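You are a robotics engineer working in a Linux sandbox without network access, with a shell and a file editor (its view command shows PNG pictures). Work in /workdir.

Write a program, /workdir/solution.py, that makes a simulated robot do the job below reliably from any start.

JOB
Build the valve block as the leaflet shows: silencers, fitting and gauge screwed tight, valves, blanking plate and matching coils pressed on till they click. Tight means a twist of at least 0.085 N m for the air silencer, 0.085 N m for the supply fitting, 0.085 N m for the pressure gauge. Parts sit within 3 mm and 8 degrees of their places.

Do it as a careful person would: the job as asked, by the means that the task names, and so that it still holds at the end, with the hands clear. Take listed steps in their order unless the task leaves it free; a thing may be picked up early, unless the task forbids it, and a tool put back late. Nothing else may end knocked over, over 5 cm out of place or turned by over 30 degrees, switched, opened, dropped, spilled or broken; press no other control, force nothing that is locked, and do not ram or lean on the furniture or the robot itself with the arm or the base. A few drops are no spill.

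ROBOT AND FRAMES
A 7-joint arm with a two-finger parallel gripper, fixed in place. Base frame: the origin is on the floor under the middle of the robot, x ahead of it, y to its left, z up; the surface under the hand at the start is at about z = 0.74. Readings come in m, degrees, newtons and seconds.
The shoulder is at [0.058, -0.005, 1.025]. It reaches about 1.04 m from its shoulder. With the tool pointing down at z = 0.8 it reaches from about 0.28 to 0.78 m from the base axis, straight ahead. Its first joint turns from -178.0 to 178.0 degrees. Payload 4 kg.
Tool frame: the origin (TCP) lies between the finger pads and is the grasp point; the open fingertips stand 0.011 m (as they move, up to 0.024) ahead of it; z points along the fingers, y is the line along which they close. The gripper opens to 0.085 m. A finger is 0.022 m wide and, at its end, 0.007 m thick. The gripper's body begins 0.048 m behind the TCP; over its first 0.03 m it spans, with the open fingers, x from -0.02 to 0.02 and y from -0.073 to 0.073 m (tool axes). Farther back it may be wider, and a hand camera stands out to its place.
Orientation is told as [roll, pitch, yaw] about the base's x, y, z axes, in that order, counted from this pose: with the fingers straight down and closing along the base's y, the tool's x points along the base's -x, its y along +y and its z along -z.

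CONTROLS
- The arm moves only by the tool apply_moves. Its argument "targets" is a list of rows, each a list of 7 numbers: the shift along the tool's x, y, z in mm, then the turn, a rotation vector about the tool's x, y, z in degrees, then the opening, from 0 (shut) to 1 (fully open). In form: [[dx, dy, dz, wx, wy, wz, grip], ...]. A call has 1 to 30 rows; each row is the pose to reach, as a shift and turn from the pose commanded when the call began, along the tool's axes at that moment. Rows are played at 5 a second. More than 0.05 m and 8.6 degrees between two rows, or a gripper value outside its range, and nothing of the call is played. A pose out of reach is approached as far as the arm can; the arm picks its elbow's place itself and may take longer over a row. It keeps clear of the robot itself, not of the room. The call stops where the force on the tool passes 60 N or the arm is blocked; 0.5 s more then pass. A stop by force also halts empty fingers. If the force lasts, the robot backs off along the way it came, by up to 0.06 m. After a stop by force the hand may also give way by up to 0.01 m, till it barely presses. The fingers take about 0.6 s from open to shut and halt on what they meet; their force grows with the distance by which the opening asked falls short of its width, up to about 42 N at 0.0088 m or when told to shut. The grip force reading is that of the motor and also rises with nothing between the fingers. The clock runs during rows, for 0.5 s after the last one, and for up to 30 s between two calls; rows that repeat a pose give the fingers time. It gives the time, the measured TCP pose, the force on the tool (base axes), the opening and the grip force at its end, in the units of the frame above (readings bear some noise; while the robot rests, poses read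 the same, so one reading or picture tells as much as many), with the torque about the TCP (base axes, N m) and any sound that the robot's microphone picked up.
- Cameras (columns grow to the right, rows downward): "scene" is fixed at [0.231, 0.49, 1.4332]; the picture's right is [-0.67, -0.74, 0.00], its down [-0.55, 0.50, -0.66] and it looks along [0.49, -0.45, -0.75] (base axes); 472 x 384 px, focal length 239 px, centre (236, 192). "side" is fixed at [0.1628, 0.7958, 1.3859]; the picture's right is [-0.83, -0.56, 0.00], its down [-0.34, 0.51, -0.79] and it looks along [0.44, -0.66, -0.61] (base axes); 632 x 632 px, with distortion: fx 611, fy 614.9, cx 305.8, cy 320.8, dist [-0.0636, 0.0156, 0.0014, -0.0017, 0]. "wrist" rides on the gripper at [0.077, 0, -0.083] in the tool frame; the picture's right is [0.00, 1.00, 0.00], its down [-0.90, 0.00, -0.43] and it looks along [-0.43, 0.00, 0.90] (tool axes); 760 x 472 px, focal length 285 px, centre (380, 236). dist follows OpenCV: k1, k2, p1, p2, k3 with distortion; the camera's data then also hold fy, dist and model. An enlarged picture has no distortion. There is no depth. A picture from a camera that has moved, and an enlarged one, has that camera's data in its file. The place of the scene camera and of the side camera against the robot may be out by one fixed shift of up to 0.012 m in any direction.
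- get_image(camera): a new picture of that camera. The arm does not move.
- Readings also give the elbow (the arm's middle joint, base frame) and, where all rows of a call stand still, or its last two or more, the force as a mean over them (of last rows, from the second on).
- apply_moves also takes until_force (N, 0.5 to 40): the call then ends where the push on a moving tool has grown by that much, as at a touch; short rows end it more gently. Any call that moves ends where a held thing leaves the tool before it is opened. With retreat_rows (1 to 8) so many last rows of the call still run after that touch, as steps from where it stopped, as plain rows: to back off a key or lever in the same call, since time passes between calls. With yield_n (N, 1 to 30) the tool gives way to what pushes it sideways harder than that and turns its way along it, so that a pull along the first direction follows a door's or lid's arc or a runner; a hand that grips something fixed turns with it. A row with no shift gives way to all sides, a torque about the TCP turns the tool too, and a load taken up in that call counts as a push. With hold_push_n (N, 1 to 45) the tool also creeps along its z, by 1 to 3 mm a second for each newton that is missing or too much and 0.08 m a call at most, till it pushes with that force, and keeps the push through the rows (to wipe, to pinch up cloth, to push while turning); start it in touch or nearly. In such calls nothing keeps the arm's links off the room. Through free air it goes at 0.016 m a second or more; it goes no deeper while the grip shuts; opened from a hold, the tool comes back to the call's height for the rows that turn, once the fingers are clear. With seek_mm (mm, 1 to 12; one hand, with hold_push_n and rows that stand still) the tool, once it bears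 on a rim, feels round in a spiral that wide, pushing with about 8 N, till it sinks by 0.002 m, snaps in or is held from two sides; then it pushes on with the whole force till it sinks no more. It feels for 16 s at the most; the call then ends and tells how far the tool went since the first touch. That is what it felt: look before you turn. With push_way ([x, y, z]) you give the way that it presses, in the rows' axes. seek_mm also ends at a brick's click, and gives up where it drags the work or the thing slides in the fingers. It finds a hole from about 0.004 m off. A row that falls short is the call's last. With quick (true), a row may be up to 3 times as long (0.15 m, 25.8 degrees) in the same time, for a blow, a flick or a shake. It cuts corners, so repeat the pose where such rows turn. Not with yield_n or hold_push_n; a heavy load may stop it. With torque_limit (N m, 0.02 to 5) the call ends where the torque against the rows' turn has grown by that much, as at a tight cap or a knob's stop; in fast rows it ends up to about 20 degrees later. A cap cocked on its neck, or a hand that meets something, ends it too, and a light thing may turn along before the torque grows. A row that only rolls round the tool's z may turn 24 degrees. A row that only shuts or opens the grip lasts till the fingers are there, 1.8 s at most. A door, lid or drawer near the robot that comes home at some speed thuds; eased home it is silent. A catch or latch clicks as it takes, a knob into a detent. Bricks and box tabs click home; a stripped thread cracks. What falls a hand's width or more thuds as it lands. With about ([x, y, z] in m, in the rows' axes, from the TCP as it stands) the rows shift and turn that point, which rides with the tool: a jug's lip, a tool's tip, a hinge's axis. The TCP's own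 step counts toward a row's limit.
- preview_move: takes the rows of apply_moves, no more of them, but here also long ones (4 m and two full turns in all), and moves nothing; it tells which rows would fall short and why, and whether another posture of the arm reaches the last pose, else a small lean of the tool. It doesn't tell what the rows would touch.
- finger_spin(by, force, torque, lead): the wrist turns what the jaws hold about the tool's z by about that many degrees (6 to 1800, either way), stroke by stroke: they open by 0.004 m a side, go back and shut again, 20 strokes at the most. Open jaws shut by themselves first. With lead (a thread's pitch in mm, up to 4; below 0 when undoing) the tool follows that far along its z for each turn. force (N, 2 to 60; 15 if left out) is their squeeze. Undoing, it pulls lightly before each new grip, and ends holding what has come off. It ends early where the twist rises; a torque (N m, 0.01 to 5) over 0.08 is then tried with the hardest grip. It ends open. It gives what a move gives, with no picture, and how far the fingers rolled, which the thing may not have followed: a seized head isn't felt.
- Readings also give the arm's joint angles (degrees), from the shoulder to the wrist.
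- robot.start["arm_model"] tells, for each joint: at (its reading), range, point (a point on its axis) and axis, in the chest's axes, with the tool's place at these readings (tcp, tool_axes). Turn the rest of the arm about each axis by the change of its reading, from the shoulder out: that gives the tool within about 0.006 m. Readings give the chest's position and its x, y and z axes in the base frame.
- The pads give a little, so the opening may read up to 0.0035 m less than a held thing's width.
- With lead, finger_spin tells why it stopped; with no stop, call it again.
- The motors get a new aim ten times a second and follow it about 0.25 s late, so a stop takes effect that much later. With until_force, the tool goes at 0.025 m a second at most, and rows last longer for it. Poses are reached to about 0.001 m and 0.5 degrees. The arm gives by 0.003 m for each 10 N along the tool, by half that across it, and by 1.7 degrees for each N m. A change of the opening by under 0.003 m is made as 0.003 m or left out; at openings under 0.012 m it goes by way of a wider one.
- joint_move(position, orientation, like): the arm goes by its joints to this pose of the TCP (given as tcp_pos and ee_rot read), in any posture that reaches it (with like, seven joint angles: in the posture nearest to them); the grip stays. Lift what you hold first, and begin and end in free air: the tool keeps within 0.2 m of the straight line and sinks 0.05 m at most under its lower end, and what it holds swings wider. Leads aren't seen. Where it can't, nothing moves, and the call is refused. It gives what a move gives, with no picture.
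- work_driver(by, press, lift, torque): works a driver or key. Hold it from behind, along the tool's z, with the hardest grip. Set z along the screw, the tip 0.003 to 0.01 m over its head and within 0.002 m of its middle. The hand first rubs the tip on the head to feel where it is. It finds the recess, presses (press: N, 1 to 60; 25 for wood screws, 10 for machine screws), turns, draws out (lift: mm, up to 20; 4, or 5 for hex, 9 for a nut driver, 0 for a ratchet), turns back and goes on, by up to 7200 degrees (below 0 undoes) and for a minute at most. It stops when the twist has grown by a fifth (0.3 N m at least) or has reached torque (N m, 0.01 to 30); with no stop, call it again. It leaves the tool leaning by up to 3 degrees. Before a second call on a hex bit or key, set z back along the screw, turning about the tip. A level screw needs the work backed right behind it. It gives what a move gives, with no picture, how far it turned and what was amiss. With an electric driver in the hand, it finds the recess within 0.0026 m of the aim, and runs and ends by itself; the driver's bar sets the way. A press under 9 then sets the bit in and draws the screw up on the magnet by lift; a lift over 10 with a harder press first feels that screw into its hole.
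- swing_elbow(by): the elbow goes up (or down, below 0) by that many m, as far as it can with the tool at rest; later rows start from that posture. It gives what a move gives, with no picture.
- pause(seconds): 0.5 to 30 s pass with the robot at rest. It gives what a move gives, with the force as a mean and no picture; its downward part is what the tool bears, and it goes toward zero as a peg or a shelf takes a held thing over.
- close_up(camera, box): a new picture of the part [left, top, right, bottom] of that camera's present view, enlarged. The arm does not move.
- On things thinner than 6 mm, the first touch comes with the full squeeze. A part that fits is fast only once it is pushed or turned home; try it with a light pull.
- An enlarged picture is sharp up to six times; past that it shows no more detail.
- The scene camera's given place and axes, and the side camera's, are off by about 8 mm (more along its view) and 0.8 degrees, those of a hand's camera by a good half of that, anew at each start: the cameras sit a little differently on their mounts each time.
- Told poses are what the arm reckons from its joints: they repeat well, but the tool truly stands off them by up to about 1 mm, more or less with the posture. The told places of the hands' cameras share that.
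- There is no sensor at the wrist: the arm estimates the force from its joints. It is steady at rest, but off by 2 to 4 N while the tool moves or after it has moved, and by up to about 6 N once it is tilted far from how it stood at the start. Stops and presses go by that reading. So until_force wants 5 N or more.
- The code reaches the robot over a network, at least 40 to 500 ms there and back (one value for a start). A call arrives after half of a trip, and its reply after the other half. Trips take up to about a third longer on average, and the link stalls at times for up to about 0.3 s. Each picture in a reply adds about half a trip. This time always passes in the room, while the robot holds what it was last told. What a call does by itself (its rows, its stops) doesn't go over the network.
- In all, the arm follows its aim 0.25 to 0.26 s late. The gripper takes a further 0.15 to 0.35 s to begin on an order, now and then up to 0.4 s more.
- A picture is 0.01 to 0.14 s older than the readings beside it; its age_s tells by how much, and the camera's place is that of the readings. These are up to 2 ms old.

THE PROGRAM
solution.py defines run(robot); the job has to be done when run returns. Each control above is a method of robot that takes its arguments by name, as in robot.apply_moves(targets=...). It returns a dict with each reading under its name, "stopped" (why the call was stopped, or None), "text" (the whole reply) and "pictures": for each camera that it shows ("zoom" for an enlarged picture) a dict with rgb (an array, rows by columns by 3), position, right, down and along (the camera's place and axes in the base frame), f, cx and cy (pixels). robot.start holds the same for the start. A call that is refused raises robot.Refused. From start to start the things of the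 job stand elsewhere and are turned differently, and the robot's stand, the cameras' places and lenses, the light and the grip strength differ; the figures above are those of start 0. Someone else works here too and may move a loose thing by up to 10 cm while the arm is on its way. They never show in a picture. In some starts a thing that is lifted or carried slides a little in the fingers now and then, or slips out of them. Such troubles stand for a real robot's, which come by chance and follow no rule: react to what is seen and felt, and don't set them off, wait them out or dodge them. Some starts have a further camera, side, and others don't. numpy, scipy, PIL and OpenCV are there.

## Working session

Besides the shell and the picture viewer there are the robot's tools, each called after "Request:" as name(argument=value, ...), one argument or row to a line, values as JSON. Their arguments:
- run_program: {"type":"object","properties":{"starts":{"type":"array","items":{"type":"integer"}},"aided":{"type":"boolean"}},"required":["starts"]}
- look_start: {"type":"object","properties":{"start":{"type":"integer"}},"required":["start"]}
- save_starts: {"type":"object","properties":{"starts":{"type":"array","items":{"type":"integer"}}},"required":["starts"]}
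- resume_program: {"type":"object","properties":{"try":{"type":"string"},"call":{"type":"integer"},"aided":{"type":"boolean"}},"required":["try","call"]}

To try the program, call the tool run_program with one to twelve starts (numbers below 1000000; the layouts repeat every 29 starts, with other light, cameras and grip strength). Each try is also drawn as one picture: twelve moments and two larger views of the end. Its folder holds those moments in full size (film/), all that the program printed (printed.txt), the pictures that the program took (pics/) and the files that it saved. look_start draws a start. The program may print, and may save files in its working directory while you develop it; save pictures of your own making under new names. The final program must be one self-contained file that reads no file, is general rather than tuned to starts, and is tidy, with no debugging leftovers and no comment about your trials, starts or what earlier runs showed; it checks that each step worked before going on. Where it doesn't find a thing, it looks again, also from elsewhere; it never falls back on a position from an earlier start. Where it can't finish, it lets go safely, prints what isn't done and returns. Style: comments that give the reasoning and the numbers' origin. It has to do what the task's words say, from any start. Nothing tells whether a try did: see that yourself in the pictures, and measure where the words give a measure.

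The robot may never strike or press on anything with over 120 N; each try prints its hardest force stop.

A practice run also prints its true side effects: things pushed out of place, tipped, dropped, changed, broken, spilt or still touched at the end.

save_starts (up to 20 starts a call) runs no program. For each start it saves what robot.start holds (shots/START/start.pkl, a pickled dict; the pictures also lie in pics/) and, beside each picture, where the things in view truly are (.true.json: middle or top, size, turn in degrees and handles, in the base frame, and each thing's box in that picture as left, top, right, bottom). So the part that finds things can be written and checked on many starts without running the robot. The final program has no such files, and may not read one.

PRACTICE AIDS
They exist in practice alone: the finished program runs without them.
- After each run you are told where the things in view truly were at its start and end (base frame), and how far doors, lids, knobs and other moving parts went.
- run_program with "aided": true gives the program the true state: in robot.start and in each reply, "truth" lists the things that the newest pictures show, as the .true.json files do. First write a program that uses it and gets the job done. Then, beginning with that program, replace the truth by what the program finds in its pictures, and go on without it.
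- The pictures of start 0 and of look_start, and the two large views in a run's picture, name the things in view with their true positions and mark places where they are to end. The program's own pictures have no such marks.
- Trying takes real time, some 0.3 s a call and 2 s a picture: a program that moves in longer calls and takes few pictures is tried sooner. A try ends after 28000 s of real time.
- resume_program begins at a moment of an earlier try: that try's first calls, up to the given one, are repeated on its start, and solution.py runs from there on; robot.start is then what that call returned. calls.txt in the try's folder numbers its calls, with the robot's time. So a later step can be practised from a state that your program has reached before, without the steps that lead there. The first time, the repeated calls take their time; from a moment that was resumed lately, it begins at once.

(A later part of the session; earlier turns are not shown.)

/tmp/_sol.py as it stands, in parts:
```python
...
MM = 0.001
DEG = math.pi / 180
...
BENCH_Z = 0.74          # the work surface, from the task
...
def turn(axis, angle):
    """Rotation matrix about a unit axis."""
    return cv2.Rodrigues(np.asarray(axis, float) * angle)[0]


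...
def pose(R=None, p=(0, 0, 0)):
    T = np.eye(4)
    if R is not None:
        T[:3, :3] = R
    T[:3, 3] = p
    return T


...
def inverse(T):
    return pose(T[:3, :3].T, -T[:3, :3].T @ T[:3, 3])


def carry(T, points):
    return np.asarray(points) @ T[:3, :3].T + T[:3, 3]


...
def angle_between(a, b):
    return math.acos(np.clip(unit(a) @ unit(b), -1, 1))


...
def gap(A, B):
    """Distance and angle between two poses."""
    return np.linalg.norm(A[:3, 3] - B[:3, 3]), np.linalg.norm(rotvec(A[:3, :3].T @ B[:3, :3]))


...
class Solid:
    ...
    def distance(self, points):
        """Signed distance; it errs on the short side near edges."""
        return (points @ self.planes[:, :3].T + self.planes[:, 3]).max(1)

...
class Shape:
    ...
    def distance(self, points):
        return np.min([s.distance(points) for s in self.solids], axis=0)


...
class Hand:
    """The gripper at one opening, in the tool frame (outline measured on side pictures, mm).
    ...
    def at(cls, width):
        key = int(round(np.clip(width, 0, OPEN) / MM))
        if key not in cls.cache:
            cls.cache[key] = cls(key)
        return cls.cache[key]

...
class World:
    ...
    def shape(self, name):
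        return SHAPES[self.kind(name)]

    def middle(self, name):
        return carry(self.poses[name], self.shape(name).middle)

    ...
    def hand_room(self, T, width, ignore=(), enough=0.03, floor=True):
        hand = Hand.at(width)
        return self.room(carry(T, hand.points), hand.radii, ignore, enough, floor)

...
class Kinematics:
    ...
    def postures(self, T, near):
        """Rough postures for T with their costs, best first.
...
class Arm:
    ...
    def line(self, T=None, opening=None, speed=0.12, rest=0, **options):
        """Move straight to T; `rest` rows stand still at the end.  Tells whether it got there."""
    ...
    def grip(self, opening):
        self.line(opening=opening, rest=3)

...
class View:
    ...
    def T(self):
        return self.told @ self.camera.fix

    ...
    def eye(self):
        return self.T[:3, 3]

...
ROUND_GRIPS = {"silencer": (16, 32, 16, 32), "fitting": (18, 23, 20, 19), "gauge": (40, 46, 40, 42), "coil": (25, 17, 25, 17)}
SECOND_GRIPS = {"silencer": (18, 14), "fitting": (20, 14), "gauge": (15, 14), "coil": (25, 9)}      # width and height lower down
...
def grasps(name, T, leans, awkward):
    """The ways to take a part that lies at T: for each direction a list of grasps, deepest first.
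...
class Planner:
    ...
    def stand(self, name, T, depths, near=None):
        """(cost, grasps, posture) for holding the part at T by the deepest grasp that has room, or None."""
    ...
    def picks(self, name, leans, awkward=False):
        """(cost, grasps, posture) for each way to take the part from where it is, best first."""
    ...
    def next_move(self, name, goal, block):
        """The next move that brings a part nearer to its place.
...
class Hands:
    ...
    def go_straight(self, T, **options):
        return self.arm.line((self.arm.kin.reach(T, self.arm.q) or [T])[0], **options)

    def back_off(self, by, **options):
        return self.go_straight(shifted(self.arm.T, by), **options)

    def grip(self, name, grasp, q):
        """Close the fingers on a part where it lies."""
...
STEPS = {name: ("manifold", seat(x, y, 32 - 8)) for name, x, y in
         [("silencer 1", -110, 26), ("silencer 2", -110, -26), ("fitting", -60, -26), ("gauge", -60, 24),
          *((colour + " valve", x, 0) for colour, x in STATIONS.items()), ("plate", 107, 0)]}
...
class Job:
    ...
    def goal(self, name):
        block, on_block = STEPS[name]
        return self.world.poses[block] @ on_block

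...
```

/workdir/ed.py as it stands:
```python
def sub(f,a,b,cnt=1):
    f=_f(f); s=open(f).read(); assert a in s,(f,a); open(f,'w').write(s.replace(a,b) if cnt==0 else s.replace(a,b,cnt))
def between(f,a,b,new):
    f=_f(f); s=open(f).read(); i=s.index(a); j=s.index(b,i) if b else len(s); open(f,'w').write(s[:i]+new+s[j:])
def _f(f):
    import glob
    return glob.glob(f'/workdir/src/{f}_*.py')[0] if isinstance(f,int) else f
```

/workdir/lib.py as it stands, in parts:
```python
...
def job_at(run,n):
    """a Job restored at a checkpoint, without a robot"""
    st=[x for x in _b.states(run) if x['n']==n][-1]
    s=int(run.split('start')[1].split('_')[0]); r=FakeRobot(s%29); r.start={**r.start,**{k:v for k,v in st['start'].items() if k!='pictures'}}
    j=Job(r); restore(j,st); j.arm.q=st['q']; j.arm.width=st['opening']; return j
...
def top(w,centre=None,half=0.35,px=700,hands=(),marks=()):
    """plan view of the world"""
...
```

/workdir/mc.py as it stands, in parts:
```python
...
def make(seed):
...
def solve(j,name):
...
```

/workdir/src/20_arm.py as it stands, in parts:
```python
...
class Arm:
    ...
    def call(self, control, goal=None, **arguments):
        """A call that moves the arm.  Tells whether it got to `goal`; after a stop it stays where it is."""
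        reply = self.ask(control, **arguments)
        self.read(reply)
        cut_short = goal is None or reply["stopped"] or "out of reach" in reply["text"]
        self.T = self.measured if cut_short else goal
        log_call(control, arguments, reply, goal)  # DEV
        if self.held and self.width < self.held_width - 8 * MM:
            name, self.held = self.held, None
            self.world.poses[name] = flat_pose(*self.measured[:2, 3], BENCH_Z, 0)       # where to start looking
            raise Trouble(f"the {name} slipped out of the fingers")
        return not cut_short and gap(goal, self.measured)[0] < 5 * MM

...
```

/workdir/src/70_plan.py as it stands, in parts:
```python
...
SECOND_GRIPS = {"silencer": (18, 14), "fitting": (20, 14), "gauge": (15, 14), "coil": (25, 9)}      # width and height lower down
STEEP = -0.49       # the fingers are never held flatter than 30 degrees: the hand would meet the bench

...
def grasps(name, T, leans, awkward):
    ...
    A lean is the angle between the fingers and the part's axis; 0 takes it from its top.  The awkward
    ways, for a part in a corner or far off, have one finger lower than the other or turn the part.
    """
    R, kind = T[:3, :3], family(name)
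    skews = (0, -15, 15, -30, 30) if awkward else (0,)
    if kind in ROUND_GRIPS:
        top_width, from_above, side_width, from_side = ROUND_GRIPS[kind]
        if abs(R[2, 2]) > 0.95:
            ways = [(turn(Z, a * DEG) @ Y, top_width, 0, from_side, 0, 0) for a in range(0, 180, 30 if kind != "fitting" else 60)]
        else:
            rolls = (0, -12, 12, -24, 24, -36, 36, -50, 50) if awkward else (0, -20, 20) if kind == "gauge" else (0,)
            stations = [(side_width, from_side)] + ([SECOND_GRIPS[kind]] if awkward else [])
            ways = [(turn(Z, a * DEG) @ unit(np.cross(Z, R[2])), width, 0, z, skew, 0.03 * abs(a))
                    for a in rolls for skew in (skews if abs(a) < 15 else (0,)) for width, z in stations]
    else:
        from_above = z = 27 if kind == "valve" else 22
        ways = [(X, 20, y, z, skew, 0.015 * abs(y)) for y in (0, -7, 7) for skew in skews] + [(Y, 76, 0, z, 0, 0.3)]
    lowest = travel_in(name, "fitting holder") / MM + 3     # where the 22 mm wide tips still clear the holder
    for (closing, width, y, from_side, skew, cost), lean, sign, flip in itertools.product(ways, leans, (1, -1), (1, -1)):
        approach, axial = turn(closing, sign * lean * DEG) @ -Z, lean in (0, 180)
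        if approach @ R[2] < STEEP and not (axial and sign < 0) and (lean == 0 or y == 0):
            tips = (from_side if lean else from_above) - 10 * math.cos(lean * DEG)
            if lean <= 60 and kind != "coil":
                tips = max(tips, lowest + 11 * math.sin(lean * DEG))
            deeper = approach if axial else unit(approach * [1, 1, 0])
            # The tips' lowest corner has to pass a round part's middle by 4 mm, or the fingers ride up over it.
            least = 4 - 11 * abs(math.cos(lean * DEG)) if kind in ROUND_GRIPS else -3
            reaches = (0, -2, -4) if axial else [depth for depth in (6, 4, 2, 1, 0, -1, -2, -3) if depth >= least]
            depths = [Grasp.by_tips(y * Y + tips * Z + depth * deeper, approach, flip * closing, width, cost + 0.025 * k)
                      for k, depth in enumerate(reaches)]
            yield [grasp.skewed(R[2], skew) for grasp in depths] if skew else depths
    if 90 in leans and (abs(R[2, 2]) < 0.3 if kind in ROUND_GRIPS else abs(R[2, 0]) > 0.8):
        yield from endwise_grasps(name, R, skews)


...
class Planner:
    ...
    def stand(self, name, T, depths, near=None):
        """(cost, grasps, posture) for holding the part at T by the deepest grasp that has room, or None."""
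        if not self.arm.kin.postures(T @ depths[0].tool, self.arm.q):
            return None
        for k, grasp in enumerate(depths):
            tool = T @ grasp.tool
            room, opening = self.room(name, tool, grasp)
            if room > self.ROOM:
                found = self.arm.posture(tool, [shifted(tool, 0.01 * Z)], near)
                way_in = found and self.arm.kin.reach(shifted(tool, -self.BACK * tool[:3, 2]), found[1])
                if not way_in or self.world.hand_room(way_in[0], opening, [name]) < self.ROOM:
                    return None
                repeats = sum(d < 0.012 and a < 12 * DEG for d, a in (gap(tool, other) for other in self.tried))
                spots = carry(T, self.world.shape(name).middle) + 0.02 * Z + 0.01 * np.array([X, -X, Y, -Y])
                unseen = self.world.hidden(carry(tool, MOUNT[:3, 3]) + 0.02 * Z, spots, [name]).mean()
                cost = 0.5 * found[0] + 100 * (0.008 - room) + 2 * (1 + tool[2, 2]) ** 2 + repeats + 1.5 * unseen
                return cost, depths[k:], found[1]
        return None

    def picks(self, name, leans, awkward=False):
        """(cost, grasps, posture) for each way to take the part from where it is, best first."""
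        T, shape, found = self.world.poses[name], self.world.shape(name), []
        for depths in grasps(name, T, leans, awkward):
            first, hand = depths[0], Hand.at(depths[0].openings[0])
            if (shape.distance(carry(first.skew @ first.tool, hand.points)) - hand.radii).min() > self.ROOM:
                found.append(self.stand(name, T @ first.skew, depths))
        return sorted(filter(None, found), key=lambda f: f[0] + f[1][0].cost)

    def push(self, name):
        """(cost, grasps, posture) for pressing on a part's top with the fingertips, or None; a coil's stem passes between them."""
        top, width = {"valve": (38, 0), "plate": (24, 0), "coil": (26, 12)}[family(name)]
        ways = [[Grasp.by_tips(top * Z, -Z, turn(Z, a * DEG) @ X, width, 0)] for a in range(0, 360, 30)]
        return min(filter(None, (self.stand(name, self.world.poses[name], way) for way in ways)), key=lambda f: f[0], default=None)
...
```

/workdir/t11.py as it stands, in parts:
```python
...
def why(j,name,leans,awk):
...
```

```bash
cd /workdir && python3 - <<'E'
from ed import *
between(80,"        if arm.held:        # the last way",None,'''        if arm.opening == 0:
            arm.grip(0)     # after a slip the fingers go on closing, and may catch the part again by its stem
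            if arm.width > 3 * MM:      # the last way: well over the bench, and down until it bears on something
                spot = carry(world.bench, np.clip(carry(inverse(world.bench), arm.T[:3, 3]), (-0.5, -0.2, 0), (0.5, 0.2, 1)))
                self.go_straight(pose(arm.T[:3, :3], spot), until_force=6)
                arm.line(pose(arm.T[:3, :3], np.r_[arm.T[:2, 3], BENCH_Z]), until_force=6)
            if arm.held:
                world.poses[arm.held], arm.held = arm.T @ arm.hold, None
            arm.grip(arm.width + 12 * MM)
        if world.hand_room(arm.T, arm.width) < 0.012 or arm.T[2, 3] < BENCH_Z + 0.1:
            self.back_off(-Planner.BACK * arm.T[:3, 2])
''')
E
cat > t27.py <<'E'
from t11 import *
j=job_at('017_start24',326); name='blue valve'
print(j.world.poses[name]); print(j.world.bench)
why(j,name,(0,30,45,60,75,90,105,120,135,150,180),True)
cv2.imwrite('v/a.png',top(j.world,(0.8,-0.15),0.3,800))
E
python3 t27.py
```

```text
[[-0.0047 -0.3459  0.9383  0.8688]
 [-0.0017 -0.9383 -0.3459 -0.2093]
 [ 1.     -0.0032  0.0039  0.7492]
 [ 0.      0.      0.      1.    ]]
[[-0.0011  1.     -0.0002  0.7725]
 [-1.     -0.0011  0.      0.0633]
 [ 0.      0.0002  1.      0.7401]
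 [ 0.      0.      0.      1.    ]]
   (30, 90, 0) ['reach28', 'self98']
   (30, 90, 15) ['reach50', 'self202']
   (76, 30, 0) ['reach2']
   (76, 45, 0) ['reach2']
   (76, 60, 0) ['reach2']
   (76, 75, 0) ['reach2']
   (76, 90, 0) ['reach2']
   (76, 105, 0) ['reach2']
   (76, 120, 0) ['room2']
   (76, 135, 0) ['room2']
   (76, 150, 0) ['room2']
```

View /workdir/v/a.png

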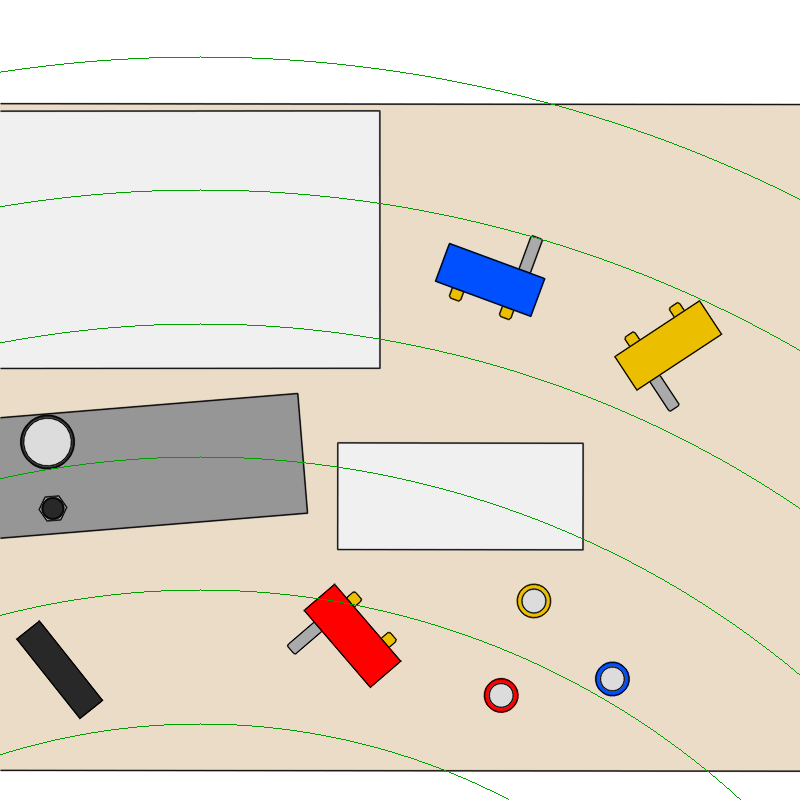

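```bash
cd /workdir && cat src/10_geometry.py
```

```text
import contextlib
import itertools
import math

import cv2
import numpy as np
from scipy.spatial import ConvexHull

MM = 0.001
DEG = math.pi / 180
X, Y, Z = np.eye(3)
BENCH_Z = 0.74          # the work surface, from the task


class Trouble(Exception):
    """A step did not work; the caller looks again and retries."""


class Refusal(Trouble):
    """The robot refused a call; nothing has moved."""


# A picture that shows nothing of use can also break the sums; that too calls for another look.
FAULTS = (Trouble, ValueError, LookupError, cv2.error)


# ---------------------------------------------------------------- poses

def turn(axis, angle):
    """Rotation matrix about a unit axis."""
    return cv2.Rodrigues(np.asarray(axis, float) * angle)[0]


def rotvec(R):
    return cv2.Rodrigues(np.ascontiguousarray(R))[0].ravel()


def pose(R=None, p=(0, 0, 0)):
    T = np.eye(4)
    if R is not None:
        T[:3, :3] = R
    T[:3, 3] = p
    return T


def flat_pose(x, y, z, yaw):
    return pose(turn(Z, yaw), (x, y, z))


def inverse(T):
    return pose(T[:3, :3].T, -T[:3, :3].T @ T[:3, 3])


def carry(T, points):
    return np.asarray(points) @ T[:3, :3].T + T[:3, 3]


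def shifted(T, by):
    return pose(T[:3, :3], T[:3, 3] + by)


def unit(v):
    return v / (np.linalg.norm(v, axis=-1, keepdims=True) + 1e-12)


def angle_between(a, b):
    return math.acos(np.clip(unit(a) @ unit(b), -1, 1))


def nearest_rotation(M):
    u, _, v = np.linalg.svd(M)
    return u @ v


def gap(A, B):
    """Distance and angle between two poses."""
    return np.linalg.norm(A[:3, 3] - B[:3, 3]), np.linalg.norm(rotvec(A[:3, :3].T @ B[:3, :3]))


def same_roll(T, like):
    """T, turned about its own z to be as near to `like` as it can."""
    M = T[:3, :3].T @ like[:3, :3]
    return T @ flat_pose(0, 0, 0, math.atan2(M[1, 0] - M[0, 1], M[0, 0] + M[1, 1]))


def blend(A, B, s):
    R = A[:3, :3] @ turn(rotvec(A[:3, :3].T @ B[:3, :3]), s)
    return pose(R, A[:3, 3] * (1 - s) + B[:3, 3] * s)


# ---------------------------------------------------------------- shapes

class Solid:
    """A convex piece of one paint, given by its corners in mm."""

    def __init__(self, paint, corners, rounding=0.0):
        self.paint, self.rounding = paint, rounding * MM
        self.hull = ConvexHull(np.asarray(corners, float) * MM)
        self.corners = self.hull.points[self.hull.vertices]
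        self.planes = self.hull.equations[np.unique(self.hull.equations.round(5), axis=0, return_index=True)[1]]

    def distance(self, points):
        """Signed distance; it errs on the short side near edges."""
        return (points @ self.planes[:, :3].T + self.planes[:, 3]).max(1)

    def edges(self, step):
        """Points along the edges: rows of place, tangent and the normals of the two faces."""
        rows, normals = [], self.hull.equations[:, :3]
        for i, (face, others) in enumerate(zip(self.hull.simplices, self.hull.neighbors)):
            for k, j in enumerate(others):
                if j > i and normals[i] @ normals[j] < 0.9999:
                    a, b = self.hull.points[np.delete(face, k)]
                    n = max(1, round(np.linalg.norm(b - a) / step))
                    rows += [np.r_[a + (b - a) * (m + 0.5) / n, unit(b - a), normals[i], normals[j]] for m in range(n)]
        return np.array(rows)

    def skin(self, step):
        """Points spread over the surface, corners included."""
        points = []
        for a, b, c in self.hull.points[self.hull.simplices]:
            n = math.ceil(2 * max(np.linalg.norm([b - a, c - a, c - b], axis=1)) / step)
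            u, v = np.array([(i, j) for i in range(n + 1) for j in range(n + 1 - i)]).T / n
            points.append(a + np.outer(u, b - a) + np.outer(v, c - a))
        points = np.vstack(points)
        return np.vstack([self.corners, points[np.unique(np.round(points / step), axis=0, return_index=True)[1]]])

    def hides(self, eye, points):
        """Which points have this solid between them and the eye."""
        at_eye = self.planes[:, :3] @ eye + self.planes[:, 3]
        at_point = points @ self.planes[:, :3].T + self.planes[:, 3]
        cut = at_eye / (at_eye - at_point + 1e-12)
        enter = np.where(at_eye > at_point, cut, 0).max(1)
        leave = np.where(at_eye > at_point, 1, cut).min(1)
        return np.maximum(enter, 0) < np.minimum(leave, 1)


def box(paint, xs, ys, zs, rounding=0.0):
    return Solid(paint, list(itertools.product(xs, ys, zs)), rounding)


def lathe(paint, profile, y=0.0, sides=24):
    """A turned piece from (z, radius) pairs; with six sides, a hexagon with flats toward +-y."""
    angles = np.arange(sides) * 2 * math.pi / sides
    return Solid(paint, [(r * math.cos(a), y + r * math.sin(a), z) for z, r in profile for a in angles])


def hexagon(paint, flats, z0, z1):
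    return lathe(paint, [(z0, flats / 3 ** 0.5), (z1, flats / 3 ** 0.5)], sides=6)


class Shape:
    """A rigid thing: convex solids, and holes (x, y, z, radius in mm) that open upward."""

    def __init__(self, solids, holes=(), step=1.2 * MM):
        self.solids = solids
        self.holes = np.array(holes, float).reshape(-1, 4) * MM
        self.corners = np.vstack([s.corners for s in solids])
        self.middle = (self.corners.min(0) + self.corners.max(0)) / 2
        self.radius = np.linalg.norm(self.corners - self.middle, axis=1).max()
        rows = [s.edges(step) for s in solids]
        angles = np.arange(20) * math.pi / 10
        ring = np.c_[np.cos(angles), np.sin(angles), 0 * angles]
        for hole in self.holes:
            rows.append(np.hstack([hole[:3] + hole[3] * ring, np.cross(Z, ring), np.tile(Z, (len(ring), 2))]))
        self.owner = np.concatenate([np.full(len(r), i) for i, r in enumerate(rows)])
        self.edges = np.vstack(rows)
        self.is_rim = self.owner >= len(solids)
        self.rounding = np.array([s.rounding for s in solids] + [0] * len(self.holes))[self.owner, None]
        self.skin = np.vstack([s.skin(4 * step) for s in solids])

    def distance(self, points):
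        return np.min([s.distance(points) for s in self.solids], axis=0)


# Sizes in mm, measured on enlarged wrist pictures.  A part's origin is the middle of its lower
# end (thread tip, peg tips) and its z is up when it is fitted.  Threads and pegs are 8 mm long.
SHANK = 8 * MM


def thread(paint):
    return lathe(paint, [(0, 4.7), (1.5, 6.0), (8, 6.0)])


def pegs():
    return [lathe("gold", [(0, 3.3), (1.5, 4.5), (8, 4.5)], y) for y in (-20, 20)]


def valve_shape(colour):
    stem = lathe("chrome", [(38, 4.5), (64, 4.5), (65, 3.5)], 22)
    return Shape([box(colour, (-10, 10), (-38, 38), (8, 38), 1.2), stem] + pegs())


def coil_shape(colour):
    return Shape([lathe(colour, [(0, 12.5), (24, 12.5)]), lathe("plain", [(24, 9), (26, 9)])], [(0, 0, 26, 4.85)])


SHAPES = {
    "silencer": Shape([hexagon("gold", 17, 8, 20), lathe("gold", [(20, 8), (40, 7), (42, 5)]), thread("gold")]),
    "fitting": Shape([hexagon("chrome", 18, 8, 24), lathe("chrome", [(24, 8.2), (32, 8.2)]),
                      lathe("black", [(32, 7.7), (36, 7.7)]), thread("chrome")]),
    "gauge": Shape([lathe("black", [(30, 17), (33, 20), (51, 20), (52, 19)], sides=32),
                    lathe("plain", [(52, 18), (52.2, 18)]), lathe("gold", [(8, 7.5), (30, 7.5)]), thread("gold")]),
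    "plate": Shape([box("black", (-10, 10), (-38, 38), (8, 24), 1.2)] + pegs()),
    # The manifold's x runs from the silencers to the blanking plate, its y to the rear.
    "manifold": Shape([box("grey", (-130, 130), (-45, 45), (0, 32))],
                      [(x, y, 32, 6.5) for x, y in ((-110, -26), (-110, 26), (-60, -26), (-60, 24))]
                      + [(x, y, 32, 4.75) for x in (-13, 27, 67, 107) for y in (-20, 20)], 4 * MM),
    "fitting holder": Shape([box("white", (-52, 52), (-52, 52), (0, 15))],
                            [(x, y, 15, 7.15) for x in (-30, 30) for y in (-30, 30)], 4 * MM),
    "valve holder": Shape([box("white", (-92, 92), (-40, 40), (0, 15))],
                          [(x, y, 15, 5.4) for x in (-69, -23, 23, 69) for y in (-20, 20)], 4 * MM),
    "bench": Shape([box("beige", (-555, 555), (-250, 250), (-1, 0))], step=15 * MM),
    # The leaflet leans back from its foot (y = 0); the wedge takes in its stand.
    "leaflet": Shape([Solid("white", [(x, y, z) for x in (-210, 210)
                                      for y, z in ((0, 0), (186, 265), (193, 265), (193, 0))])], step=8 * MM),
}
BLOCKS = ("manifold", "fitting holder", "valve holder")
PAINT = {"blue": "blue", "red": "red", "yellow": "gold"}       # yellow and brass look alike in shade
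for _colour, _paint in PAINT.items():
    SHAPES[_colour + " valve"] = valve_shape(_paint)
    SHAPES[_colour + " coil"] = coil_shape(_paint)
THREADED = ("silencer", "fitting", "gauge")


def family(name):
    """The sort of a part, without its colour or number."""
    return World.kind(name).split()[-1]


# ---------------------------------------------------------------- the hand

OPEN = 85 * MM


def fingertip(width):
    """How far the fingertips stand ahead of the TCP.

    The fingers swing on 57.5 mm links; this gives the task's 11 mm when open and 24 mm when shut.
    """
    return (11 - 44 + math.sqrt(57.5 ** 2 - (width / MM / 2 - 5.7) ** 2)) * MM


def link(a, b, radius, half_width, side):
    """A bar of a finger's linkage between the (y, z) joints a and b."""
    return Solid("black", [(x, side * (y + radius * math.cos(t)), z + radius * math.sin(t))
                           for x in (-half_width, half_width) for y, z in (a, b) for t in np.arange(8) * math.pi / 4])


class Hand:
    """The gripper at one opening, in the tool frame (outline measured on side pictures, mm).

    For collisions it is a cloud of balls, whose radii hold the room to be kept round each piece.
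    """
    cache = {}

    @classmethod
    def at(cls, width):
        key = int(round(np.clip(width, 0, OPEN) / MM))
        if key not in cls.cache:
            cls.cache[key] = cls(key)
        return cls.cache[key]

    def __init__(self, width):
        y, tip = width / 2, fingertip(width * MM) / MM
        knee = (y + 25.5, tip - 49)
        crank = (62 + 4 * math.sin(width / 85 * math.pi), -64 - 24 * width / 85)
        self.pads, self.links = [], []
        for side in (-1, 1):
            self.pads += [box("black", (-11, 11), (side * y, side * (y + 7)), (tip - 37.5, tip)),
                          box("black", (-8, 8), (side * (y + 7), side * (y + 13.5)), (tip - 37.5, tip - 6.5))]
            self.links += [link((y + 7.5, tip - 44.5), knee, 6.5, 13.5, side), link(knee, crank, 7, 14, side),
                           link((y + 7.5, tip - 44.5), (13, -77.5), 6, 19.5, side)]
        self.links.append(box("black", (-19, 19), (-20, 20), (-100, -49)))
        camera = Solid("black", [(x, y, z) for y in (-14, 14) for x, z in ((85, -84), (98, -107), (78, -116), (65, -94))])
        bulk = [camera, box("black", (-53, -30), (-20, 20), (-122, -84)), box("white", (35, 77), (-47, 47), (-167, -138))]
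        clouds = [(np.vstack([s.skin(8 * MM) for s in self.pads] + [s.edges(2.5 * MM)[:, :3] for s in self.pads]), 0),
                  (np.vstack([s.skin(8 * MM) for s in self.links]), 2 * MM),
                  (np.vstack([s.skin(14 * MM) for s in bulk]), 5 * MM),
                  (np.outer(np.arange(-115, -300, -18), Z) * MM, 47 * MM)]
        self.points = np.vstack([c for c, _ in clouds])
        self.radii = np.concatenate([np.full(len(c), r) for c, r in clouds])


# ---------------------------------------------------------------- the world

class World:
    """What is known to stand on the bench: name -> pose, with the shape that goes by the name."""

    def __init__(self):
        self.poses = {}
        self.fitted = []        # the parts that are fast on the manifold
        self.bench = None       # pose of the middle of the bench top, x along it, y to the rear
        self.fences = []        # (solid, pose) of things beyond the bench

    @staticmethod
    def kind(name):
        return name.rstrip(" 12")

    def shape(self, name):
        return SHAPES[self.kind(name)]

    def middle(self, name):
        return carry(self.poses[name], self.shape(name).middle)

    def move_block(self, name, T):
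        """Give a thing a new pose; the manifold and what is fitted to it move as one."""
        change, assembly = T @ inverse(self.poses[name]), ["manifold"] + self.fitted
        for other in assembly if name in assembly else [name]:
            self.poses[other] = change @ self.poses[other]

    def on_bench(self, points, border=0.0):
        local = carry(inverse(self.bench), points)
        return (np.abs(local[..., :2]) < SHAPES["bench"].corners.max(0)[:2] - border).all(-1)

    def ground(self, points):
        """The height above the bench of the block that lies under each point, if any."""
        height = np.zeros(points.shape[:-1])
        for block in BLOCKS:
            size = SHAPES[block].corners.max(0)
            height[(np.abs(carry(inverse(self.poses[block]), points)[..., :2]) < size[:2]).all(-1)] = size[2]
        return height

    def room(self, points, radii=0.0, ignore=(), enough=0.03, floor=True):
        """The smallest gap between a cloud of balls and anything known, up to `enough`."""
        radii = np.broadcast_to(radii, len(points))
        least = min(enough, (points[:, 2] - radii).min() - BENCH_Z) if floor else enough
        for name, T in self.poses.items():
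            if name not in ignore:
                shape = self.shape(name)
                off = points - carry(T, shape.middle)
                near = np.einsum("ij,ij->i", off, off) < (shape.radius + radii + max(least, 0)) ** 2
                if near.any():
                    least = min(least, (shape.distance(carry(inverse(T), points[near])) - radii[near]).min())
        for solid, T in self.fences:
            least = min(least, (solid.distance(carry(inverse(T), points)) - radii).min())
        return least

    def hand_room(self, T, width, ignore=(), enough=0.03, floor=True):
        hand = Hand.at(width)
        return self.room(carry(T, hand.points), hand.radii, ignore, enough, floor)

    def hidden(self, eye, points, ignore=()):
        """Which points cannot be seen from the eye."""
        hidden = np.zeros(len(points), bool)
        centre = points.mean(0)
        spread = np.linalg.norm(points - centre, axis=1).max()
        for name, T in self.poses.items():
            shape = self.shape(name)
            off_line = np.linalg.norm(np.cross(unit(centre - eye), carry(T, shape.middle) - eye))
            if name not in ignore and off_line < shape.radius + spread:
                back = inverse(T)
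                for solid in shape.solids:
                    hidden |= solid.hides(carry(back, eye), carry(back, points))
        return hidden
```

```bash
cd /workdir && cat > t27.py <<'E'
from t11 import *
j=job_at('017_start24',326); name='blue valve'; w=j.world; P=j.planner; T=w.poses[name]
H=[]
for depths in grasps(name,T,(105,110,115,120,135,150),False):
    g=depths[0]
    if g.width<.07: continue
    for g in depths[::3]:
        tool=T@g.tool
        print(round(angle_between(g.tool[:3,2],-Z)/DEG),tool[2,0].round(2),bool(j.arm.kin.postures(tool,j.arm.q)),{k:round(w.hand_room(tool,.085,[o for o in w.poses if o!=k],floor=False)/MM,1) for k in ('leaflet','valve holder','manifold')},round(w.hand_room(tool,.076,list(w.poses))/MM,1))
    H.append((tool,.085))
cv2.imwrite('v/a.png',top(j.world,(0.8,-0.15),0.3,800,hands=H[6:7]))
E
python3 t27.py
```

```text
105 0.26 False {'leaflet': np.float64(3.2), 'valve holder': 30.0, 'manifold': 30.0} 0.3
105 0.26 False {'leaflet': np.float64(3.2), 'valve holder': 30.0, 'manifold': 30.0} 5.3
105 0.26 False {'leaflet': np.float64(3.2), 'valve holder': 30.0, 'manifold': 30.0} 8.3
105 -0.26 False {'leaflet': np.float64(3.2), 'valve holder': 30.0, 'manifold': 30.0} 0.3
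105 -0.26 False {'leaflet': np.float64(3.2), 'valve holder': 30.0, 'manifold': 30.0} 5.3
105 -0.26 False {'leaflet': np.float64(3.2), 'valve holder': 30.0, 'manifold': 30.0} 8.3
110 0.35 False {'leaflet': np.float64(2.1), 'valve holder': 30.0, 'manifold': 30.0} -0.6
110 0.35 False {'leaflet': np.float64(2.1), 'valve holder': 30.0, 'manifold': 30.0} 4.4
110 0.35 False {'leaflet': np.float64(2.1), 'valve holder': 30.0, 'manifold': 30.0} 7.4
110 -0.35 False {'leaflet': np.float64(2.1), 'valve holder': 30.0, 'manifold': 30.0} -0.6
110 -0.35 False {'leaflet': np.float64(2.1), 'valve holder': 30.0, 'manifold': 30.0} 4.4
110 -0.35 False {'leaflet': np.float64(2.1), 'valve holder': 30.0, 'manifold': 30.0} 7.4
115 0.43 True {'leaflet': np.float64(0.6), 'valve holder': 30.0, 'manifold': 30.0} -1.5
115 0.43 True {'leaflet': np.float64(0.6), 'valve holder': 30.0, 'manifold': 30.0} 3.5
115 0.43 True {'leaflet': np.float64(0.9), 'valve holder': 30.0, 'manifold': 30.0} 6.5
115 -0.43 True {'leaflet': np.float64(0.5), 'valve holder': 30.0, 'manifold': 30.0} -1.5
115 -0.43 True {'leaflet': np.float64(0.7), 'valve holder': 30.0, 'manifold': 30.0} 3.5
115 -0.43 True {'leaflet': np.float64(0.7), 'valve holder': 30.0, 'manifold': 30.0} 6.5
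120 0.5 True {'leaflet': np.float64(-0.9), 'valve holder': 30.0, 'manifold': 30.0} -2.3
120 0.5 True {'leaflet': np.float64(-0.7), 'valve holder': 30.0, 'manifold': 30.0} 2.7
120 0.5 True {'leaflet': np.float64(-0.7), 'valve holder': 30.0, 'manifold': 30.0} 5.7
120 -0.5 True {'leaflet': np.float64(-1.1), 'valve holder': np.float64(25.8), 'manifold': 30.0} -2.3
120 -0.5 True {'leaflet': np.float64(-1.1), 'valve holder': 30.0, 'manifold': 30.0} 2.7
120 -0.5 True {'leaflet': np.float64(-0.5), 'valve holder': 30.0, 'manifold': 30.0} 5.7
135 0.71 True {'leaflet': np.float64(-4.8), 'valve holder': np.float64(20.2), 'manifold': 30.0} -4.6
135 0.71 True {'leaflet': np.float64(-4.7), 'valve holder': np.float64(20.3), 'manifold': 30.0} 0.4
135 0.71 True {'leaflet': np.float64(-4.7), 'valve holder': np.float64(23.3), 'manifold': 30.0} 3.4
135 -0.71 True {'leaflet': np.float64(-4.3), 'valve holder': np.float64(-3.7), 'manifold': 30.0} -4.6
135 -0.71 True {'leaflet': np.float64(-4.3), 'valve holder': np.float64(-0.1), 'manifold': 30.0} 0.4
135 -0.71 True {'leaflet': np.float64(-4.3), 'valve holder': np.float64(1.1), 'manifold': 30.0} 3.4
150 0.87 True {'leaflet': np.float64(-7.5), 'valve holder': np.float64(1.5), 'manifold': 30.0} -6.3
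150 0.87 True {'leaflet': np.float64(-7.5), 'valve holder': np.float64(3.2), 'manifold': 30.0} -1.3
150 0.87 True {'leaflet': np.float64(-7.5), 'valve holder': np.float64(6.2), 'manifold': 30.0} 1.7
150 -0.87 True {'leaflet': np.float64(-7.1), 'valve holder': np.float64(-7.7), 'manifold': np.float64(26.0)} -26.5
150 -0.87 True {'leaflet': np.float64(-6.9), 'valve holder': np.float64(-10.7), 'manifold': np.float64(26.1)} -21.5
150 -0.87 True {'leaflet': np.float64(-6.9), 'valve holder': np.float64(-11.4), 'manifold': np.float64(26.1)} -18.5
```

```bash
cd /workdir && python3 - <<'E'
from ed import *
sub(70,"""        ways = [(X, 20, y, z, skew, 0.015 * abs(y)) for y in (0, -7, 7) for skew in skews] + [(Y, 76, 0, z, 0, 0.3)]
""","""        ways = [(X, 20, y, z, skew, 0.015 * abs(y)) for y in (0, -7, 7) for skew in skews]
        ways += [(Y, 76, 0, z, skew * 0.45, 0.3) for skew in skews]      # the fingers open only 9 mm wider than that
""")
E
cat > t27.py <<'E'
from mc import *
from t11 import why
j=job_at('017_start24',326); name='blue valve'
why(j,name,(0,30,45,60,75,90,105,120,135,150,180),True)
for name in list(STEPS)[4:]:
    t=time.time(); print(name,j.world.middle(name),solve(j,name),round(time.time()-t,1)); j.world.fitted.append(name)
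j,name,mode,run=make(329); print(name,j.world.poses[name]); why(j,name,(0,30,45,60,75,90,105,120,135,150,180),True)
cv2.imwrite('v/a.png',top(j.world,(0.8,-0.15),0.3,700))
E
python3 t27.py
```

```text
   (30, 90, 0) ['reach28', 'self98']
   (30, 90, 15) ['reach50', 'self202']
   (76, 30, 0) ['reach2']
   (76, 30, 7) ['reach4']
   (76, 30, 14) ['self4']
   (76, 45, 0) ['reach2']
   (76, 45, 7) ['reach4']
   (76, 45, 14) ['self4']
   (76, 60, 0) ['reach2']
   (76, 60, 7) ['reach4']
   (76, 60, 14) ['self4']
   (76, 75, 0) ['reach2']
   (76, 75, 7) ['reach4']
   (76, 75, 14) ['self4']
   (76, 90, 0) ['reach2']
   (76, 90, 7) ['reach4']
   (76, 90, 14) ['self4']
   (76, 105, 0) ['reach2']
   (76, 105, 7) ['reach4']
   (76, 105, 14) ['self4']
   (76, 120, 0) ['room2']
   (76, 120, 7) ['room4']
   (76, 120, 14) ['self4']
   (76, 135, 0) ['room2']
   (76, 135, 7) ['room2', 'self2']
   (76, 135, 14) ['self4']
   (76, 150, 0) ['room2']
   (76, 150, 7) ['self4']
   (76, 150, 14) ['self4']
blue valve [ 0.8993 -0.2205  0.7493] (False, ['NONE']) 2.7
red valve [ 0.6173 -0.1068  0.7495] (True, ['>val:2.9', '>man:0.2']) 2.1
yellow valve [ 0.8333 -0.3561  0.7499] (True, ['>None:3.1', '>val:2.6', '>man:0.9']) 8.4
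plate [0.5978 0.1059 0.7504] (True, ['>man:0.9']) 0.2
blue coil [ 0.5911 -0.309   0.7529] (False, ['>None:0.5', '>None:0.2', '>None:0.2', '>None:0.2', '>None:0.2', '>None:0.2']) 270.2
red coil [ 0.5788 -0.2255  0.7529] (True, ['>red:0.4']) 0.3
yellow coil [ 0.6496 -0.2501  0.7529] (True, ['>yel:0.5']) 0.3
yellow coil [[ 0.9834  0.1814  0.0016  0.8044]
 [ 0.1814 -0.9834 -0.0011 -0.1743]
 [ 0.0014  0.0013 -1.      0.766 ]
 [ 0.      0.      0.      1.    ]]
   (25, 120, 0) ['reach14', 'room10']
   (25, 135, 0) ['reach14', 'room10']
   (25, 150, 0) ['reach14', 'room10']
   (25, 180, 0) ['reach12']
```

View /workdir/v/a.png

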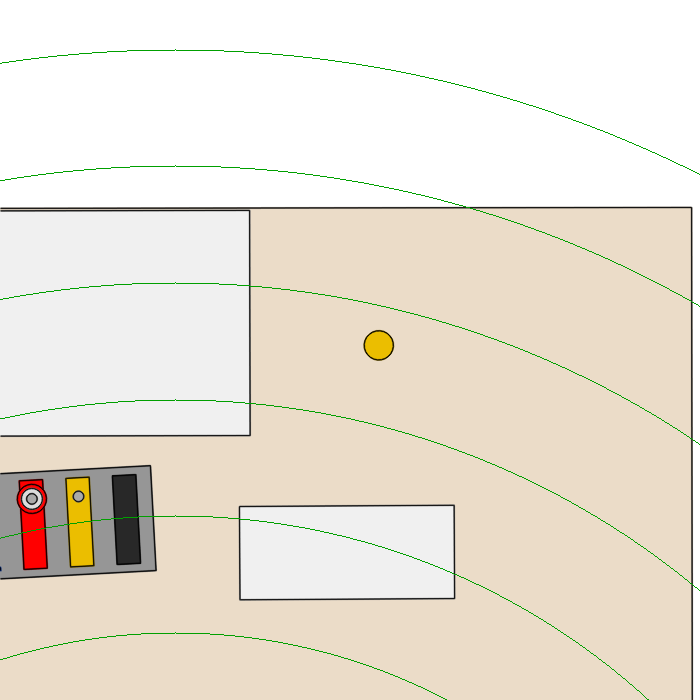

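```bash
cd /workdir && python3 - <<'E'
from ed import *
sub(70,"""        ways += [(Y, 76, 0, z, skew * 0.45, 0.3) for skew in skews]      # the fingers open only 9 mm wider than that
""","""        ways += [(Y, 76, 0, z, skew / 2, 0.3) for skew in skews[:3]]       # the fingers open only 9 mm wider than that
        if awkward and kind == "valve":
            ways += [(Y, STEM, 22, z, skew, 1.0) for z in (54, 58) for skew in skews]
""")
sub(70,"""            ways = [(turn(Z, a * DEG) @ Y, top_width, 0, from_side, 0, 0) for a in range(0, 180, 30 if kind != "fitting" else 60)]
""","""            stations = [(top_width, from_side)] + ([SECOND_GRIPS[kind]] if R[2, 2] < 0 else [])
            ways = [(turn(Z, a * DEG) @ Y, width, 0, z, 0, 0)
                    for a in range(0, 180, 30 if kind != "fitting" else 60) for width, z in stations]
""")
sub(70,"and (lean == 0 or y == 0):","and (lean == 0 or y == 0 or width == STEM):")
sub(70,"if kind in ROUND_GRIPS else -3\n","if kind in ROUND_GRIPS or width == STEM else -3\n")
sub(70,"STEEP = -0.49 ","STEM = 9            # mm; the width of a valve's stem, by which it can be drawn out of a corner\nSTEEP = -0.49 ")
sub(20,"self.width < self.held_width - 8 * MM:","self.width < max(self.held_width - 8 * MM, 3 * MM):")
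E
cat > t27.py <<'E'
from mc import *
from t11 import why
j=job_at('017_start24',326); name='blue valve'
why(j,name,(0,30,45,60,75,90,105,120,135,150,180),True)
m=j.planner.next_move(name,j.goal(name),'manifold'); tool=j.world.poses[name]@m.grasp.skew@m.grasp.tool
print(m.grasp.width,m.grasp.tool,m.grasp.skew,np.degrees(m.pick))
cv2.imwrite('v/a.png',top(j.world,(0.8,-0.15),0.25,700,hands=[(tool,m.grasp.openings[0])]))
for name in list(STEPS)[4:]:
    t=time.time(); print(name,j.world.middle(name),solve(j,name),round(time.time()-t,1)); j.world.fitted.append(name)
j,name,mode,run=make(329); print(solve(j,name))
E
python3 t27.py
```

```text
   (9, 30, 0) ['reach4']
   (9, 30, 15) ['self8']
   (9, 30, 30) ['self8']
   (9, 45, 0) ['reach2', 'self2']
   (9, 45, 15) ['self8']
   (9, 45, 30) ['self8']
   (9, 60, 0) ['reach2', 'self2']
   (9, 60, 15) ['self8']
   (9, 60, 30) ['self8']
   (9, 75, 0) ['reach4']
   (9, 75, 15) ['self8']
   (9, 75, 30) ['self8']
   (9, 90, 0) ['reach4']
   (9, 90, 15) ['reach4', 'self4']
   (9, 90, 30) ['self8']
   (9, 105, 0) ['reach4']
   (9, 105, 15) ['self8']
   (9, 105, 30) ['self8']
   (9, 120, 0) ['OK2', 'self2']
   (9, 120, 15) ['self8']
   (9, 120, 30) ['self8']
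   (9, 135, 0) ['self4']
   (9, 135, 15) ['self8']
   (9, 135, 30) ['self8']
   (9, 150, 0) ['self4']
   (9, 150, 15) ['self8']
   (9, 150, 30) ['self8']
   (30, 90, 0) ['reach28', 'self98']
   (30, 90, 15) ['reach50', 'self202']
   (76, 30, 0) ['reach2']
   (76, 30, 8) ['reach4']
   (76, 45, 0) ['reach2']
   (76, 45, 8) ['reach4']
   (76, 60, 0) ['reach2']
   (76, 60, 8) ['reach4']
   (76, 75, 0) ['reach2']
   (76, 75, 8) ['reach4']
   (76, 90, 0) ['reach2']
   (76, 90, 8) ['reach4']
   (76, 105, 0) ['reach2']
   (76, 105, 8) ['reach4']
   (76, 120, 0) ['room2']
   (76, 120, 8) ['self4']
   (76, 135, 0) ['room2']
   (76, 135, 8) ['self4']
   (76, 150, 0) ['room2']
   (76, 150, 8) ['self4']
0.009000000000000001 [[ 0.5     0.     -0.866   0.0192]
 [-0.      1.      0.      0.022 ]
 [ 0.866   0.      0.5     0.0508]
 [ 0.      0.      0.      1.    ]] [[1. 0. 0. 0.]
 [0. 1. 0. 0.]
 [0. 0. 1. 0.]
 [0. 0. 0. 1.]] [-15.5799  82.5647  -0.0449  15.3741   2.8137  51.9378  -5.8419]
blue valve [ 0.8993 -0.2205  0.7493] (True, ['>None:2.9', '>val:2.9', '>man:0.9']) 8.1
red valve [ 0.6173 -0.1068  0.7495] (True, ['>val:3.1', '>man:0.9']) 2.2
yellow valve [ 0.8333 -0.3561  0.7499] (True, ['>None:2.8', '>val:2.6', '>man:0.9']) 7.8
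plate [0.5978 0.1059 0.7504] (True, ['>man:0.9']) 0.2
blue coil [ 0.5911 -0.309   0.7529] (True, ['>blu:0.4']) 0.3
red coil [ 0.5788 -0.2255  0.7529] (True, ['>red:0.4']) 0.3
yellow coil [ 0.6496 -0.2501  0.7529] (True, ['>yel:0.5']) 0.3
(True, ['>None:4.8', '>None:0.9', '>yel:0.3'])
```

View /workdir/v/a.png

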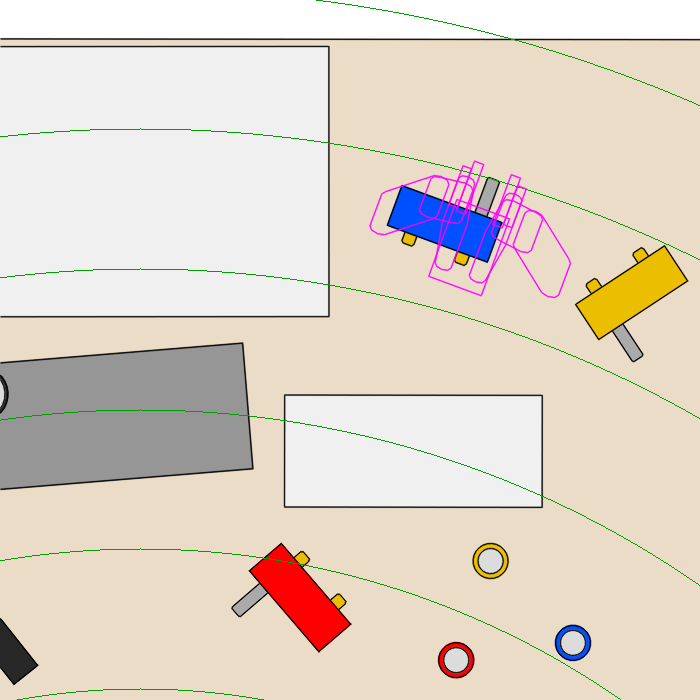

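```bash
cd /workdir && python3 - <<'E'
from ed import *
sub(70,"skew / 2, 0.3) for skew in skews[:3]]       #","0.4 * skew, 0.3) for skew in skews[:3]]     #")
sub(70,"for z in (54, 58) for skew in skews]","for z in (54, 58) for skew in skews[:3]]")
between(70,"        T, shape, found = self.world.poses[name], self.world.shape(name), []\n        for depths in grasps","        return sorted(filter(None, found)",
'''        T, shape, found = self.world.poses[name], self.world.shape(name), []

        def touches(grasp):
            hand = Hand.at(grasp.openings[0])
            return (shape.distance(carry(grasp.skew @ grasp.tool, hand.points)) - hand.radii).min() <= self.ROOM

        for depths in grasps(name, T, leans, awkward):
            if self.arm.kin.postures(T @ depths[0].skew @ depths[0].tool, self.arm.q):
                depths = list(itertools.dropwhile(touches, depths))
                found.append(depths and self.stand(name, T @ depths[0].skew, depths))
''')
sub(70,'''        if not self.arm.kin.postures(T @ depths[0].tool, self.arm.q):
            return None
        for k, grasp''','''        for k, grasp''')
E
grep -n "self.stand(" src/*.py
cat > t27.py <<'E'
from mc import *
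j=job_at('017_start24',326); name='blue valve'
for c,d,q in j.planner.picks(name,(0,30,45,60,75,90,105,120,135,150,180),True): print(round(c,2),round(d[0].cost,2),d[0].width,round(angle_between(d[0].tool[:3,2],-Z)/DEG),round(gap(d[0].skew,np.eye(4))[1]/DEG),d[0].tool[:3,3],np.degrees(q).round())
for name in list(STEPS)[4:]:
    t=time.time(); print(name,j.world.middle(name),solve(j,name),round(time.time()-t,1)); j.world.fitted.append(name)
E
python3 t27.py; ls runs | grep -E "^01[67]"
```

```text
src/70_plan.py:180:                found.append(depths and self.stand(name, T @ depths[0].skew, depths))
src/70_plan.py:187:        return min(filter(None, (self.stand(name, self.world.poses[name], way) for way in ways)), key=lambda f: f[0], default=None)
src/70_plan.py:206:            stand = self.stand(name, T, depths, pick) if checked.get(id(T), True) else None
0.27 1.07 0.009000000000000001 120 0 [0.0202 0.022  0.0468] [-16.  81.  -0.  20.   3.  50.  -6.]
0.42 1.05 0.009000000000000001 120 0 [0.0192 0.022  0.0508] [-16.  83.  -0.  15.   3.  52.  -6.]
0.7 1.15 0.009000000000000001 135 0 [0.0193 0.022  0.0478] [-26.  75. -31.  51.  76.  23. -54.]
0.86 1.15 0.009000000000000001 135 0 [0.0193 0.022  0.0478] [-26.  75. -31.  51.  76.  23. 126.]
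1.24 1.07 0.009000000000000001 120 0 [0.0202 0.022  0.0468] [-19.  83. -30.  19.  37.  51. 167.]
1.62 1.05 0.009000000000000001 120 0 [0.0192 0.022  0.0508] [-20.  85. -45.  14.  52.  55. 167.]
blue valve [ 0.8993 -0.2205  0.7493] (True, ['>None:2.7', '>val:2.9', '>man:0.9']) 8.6
red valve [ 0.6173 -0.1068  0.7495] (True, ['>val:3.1', '>man:0.9']) 2.2
yellow valve [ 0.8333 -0.3561  0.7499] (True, ['>None:3.0', '>val:2.6', '>man:0.9']) 9.7
plate [0.5978 0.1059 0.7504] (True, ['>man:0.9']) 0.2
blue coil [ 0.5911 -0.309   0.7529] (True, ['>blu:0.4']) 0.3
red coil [ 0.5788 -0.2255  0.7529] (True, ['>red:0.4']) 0.3
yellow coil [ 0.6496 -0.2501  0.7529] (True, ['>yel:0.5']) 0.4
016_start13
016_start15
016_start16
016_start17
016_start18
016_start19
016_start20
016_start21
016_start22
016_start23
017_start24
017_start25
017_start27
017_start28
017_start31
017_start36
017_start38
017_start42
017_start49
017_start50
```

```bash
cd /workdir && for r in 25 28 31 36 38 42 49 50; do echo "--- $r: $(grep -c 'checkpoint' runs/017_start$r/log.txt) cps, $(tail -1 runs/017_start$r/calls.txt)"; grep -n "TROUBLE\|REFUSED\|felt\|SLID\|pushed\|== final\|set down\|thud" runs/017_start$r/log.txt | cut -c1-190; done
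```

```text
--- 25: 25 cps, 679 1641.0 s close_up
615:hold yellow valve SLID 0.73 0.97 0.91 [ 4.2 -1.1  0. ] [-0.3  0.7  5.3] [-0.  -0.6 -0. ]
689:TROUBLE the plate was not gripped as planned
735:hold plate SLID 0.65 0.99 0.93 [ 2.5 -0.9  0. ] [0.5 0.5 5.5] [-0.   3.1 -0. ]
879:felt 2.0 [0.3 1.8]
944:== final []
--- 28: 24 cps, 649 1473.2 s close_up
190:TROUBLE the silencer 2 slipped out of the fingers
483:felt 0.1 [-1.5  5.3]
904:== final []
--- 31: 22 cps, 621 1420.1 s close_up
448:TROUBLE the blue valve is not as it was
537:felt 10.0 [-3.3 -0.8]
867:== final []
--- 36: 23 cps, 619 1393.9 s close_up
191:TROUBLE the silencer 2 slipped out of the fingers
539:felt 5.2 [0.3 0.1]
809:felt 2.8 [-7.7 -3.9]
872:== final []
--- 38: 22 cps, 599 1428.6 s close_up
835:== final []
--- 42: 21 cps, 586 1320.6 s close_up
130:felt 4.0 [ 2.5 -1.5]
819:== final []
--- 49: 24 cps, 678 1541.9 s close_up
165:REFUSED joint_move {'position': [0.43, 0.26, 0.86], 'like': [34.05, 27.66, 2.51, 110.75, -8.64, 32.8, 31.72]} it found no way there; nothing moved
167:REFUSED joint_move {'position': [0.43, 0.25, 0.91], 'like': [56.64, 17.95, 31.91, 122.1, -35.56, 25.81, 48.43]} it found no way there; nothing moved
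168:REFUSED joint_move {'position': [0.38, 0.41, 0.88], 'like': [66.95, 26.56, 14.26, 121.96, -71.98, -0.25, 64.04]} it found no way there; nothing moved
170:REFUSED joint_move {'position': [0.39, 0.23, 0.93], 'like': [13.43, 7.92, -15.8, 136.99, -59.96, 7.04, 77.52]} it found no way there; nothing moved
171:TROUBLE joint_move was refused: it found no way there; nothing moved
173:== set down fitting holder
377:TROUBLE the fitting did not come tight
441:felt -0.6 [ 1.9 -3.7]
847:felt -1.6 [-1.1 -2.5]
888:felt -1.5 [-0.8 -3.3]
950:== final []
--- 50: 22 cps, 593 1405.4 s close_up
395:felt -0.7 [ 1.2 -0.5]
831:== final []
```

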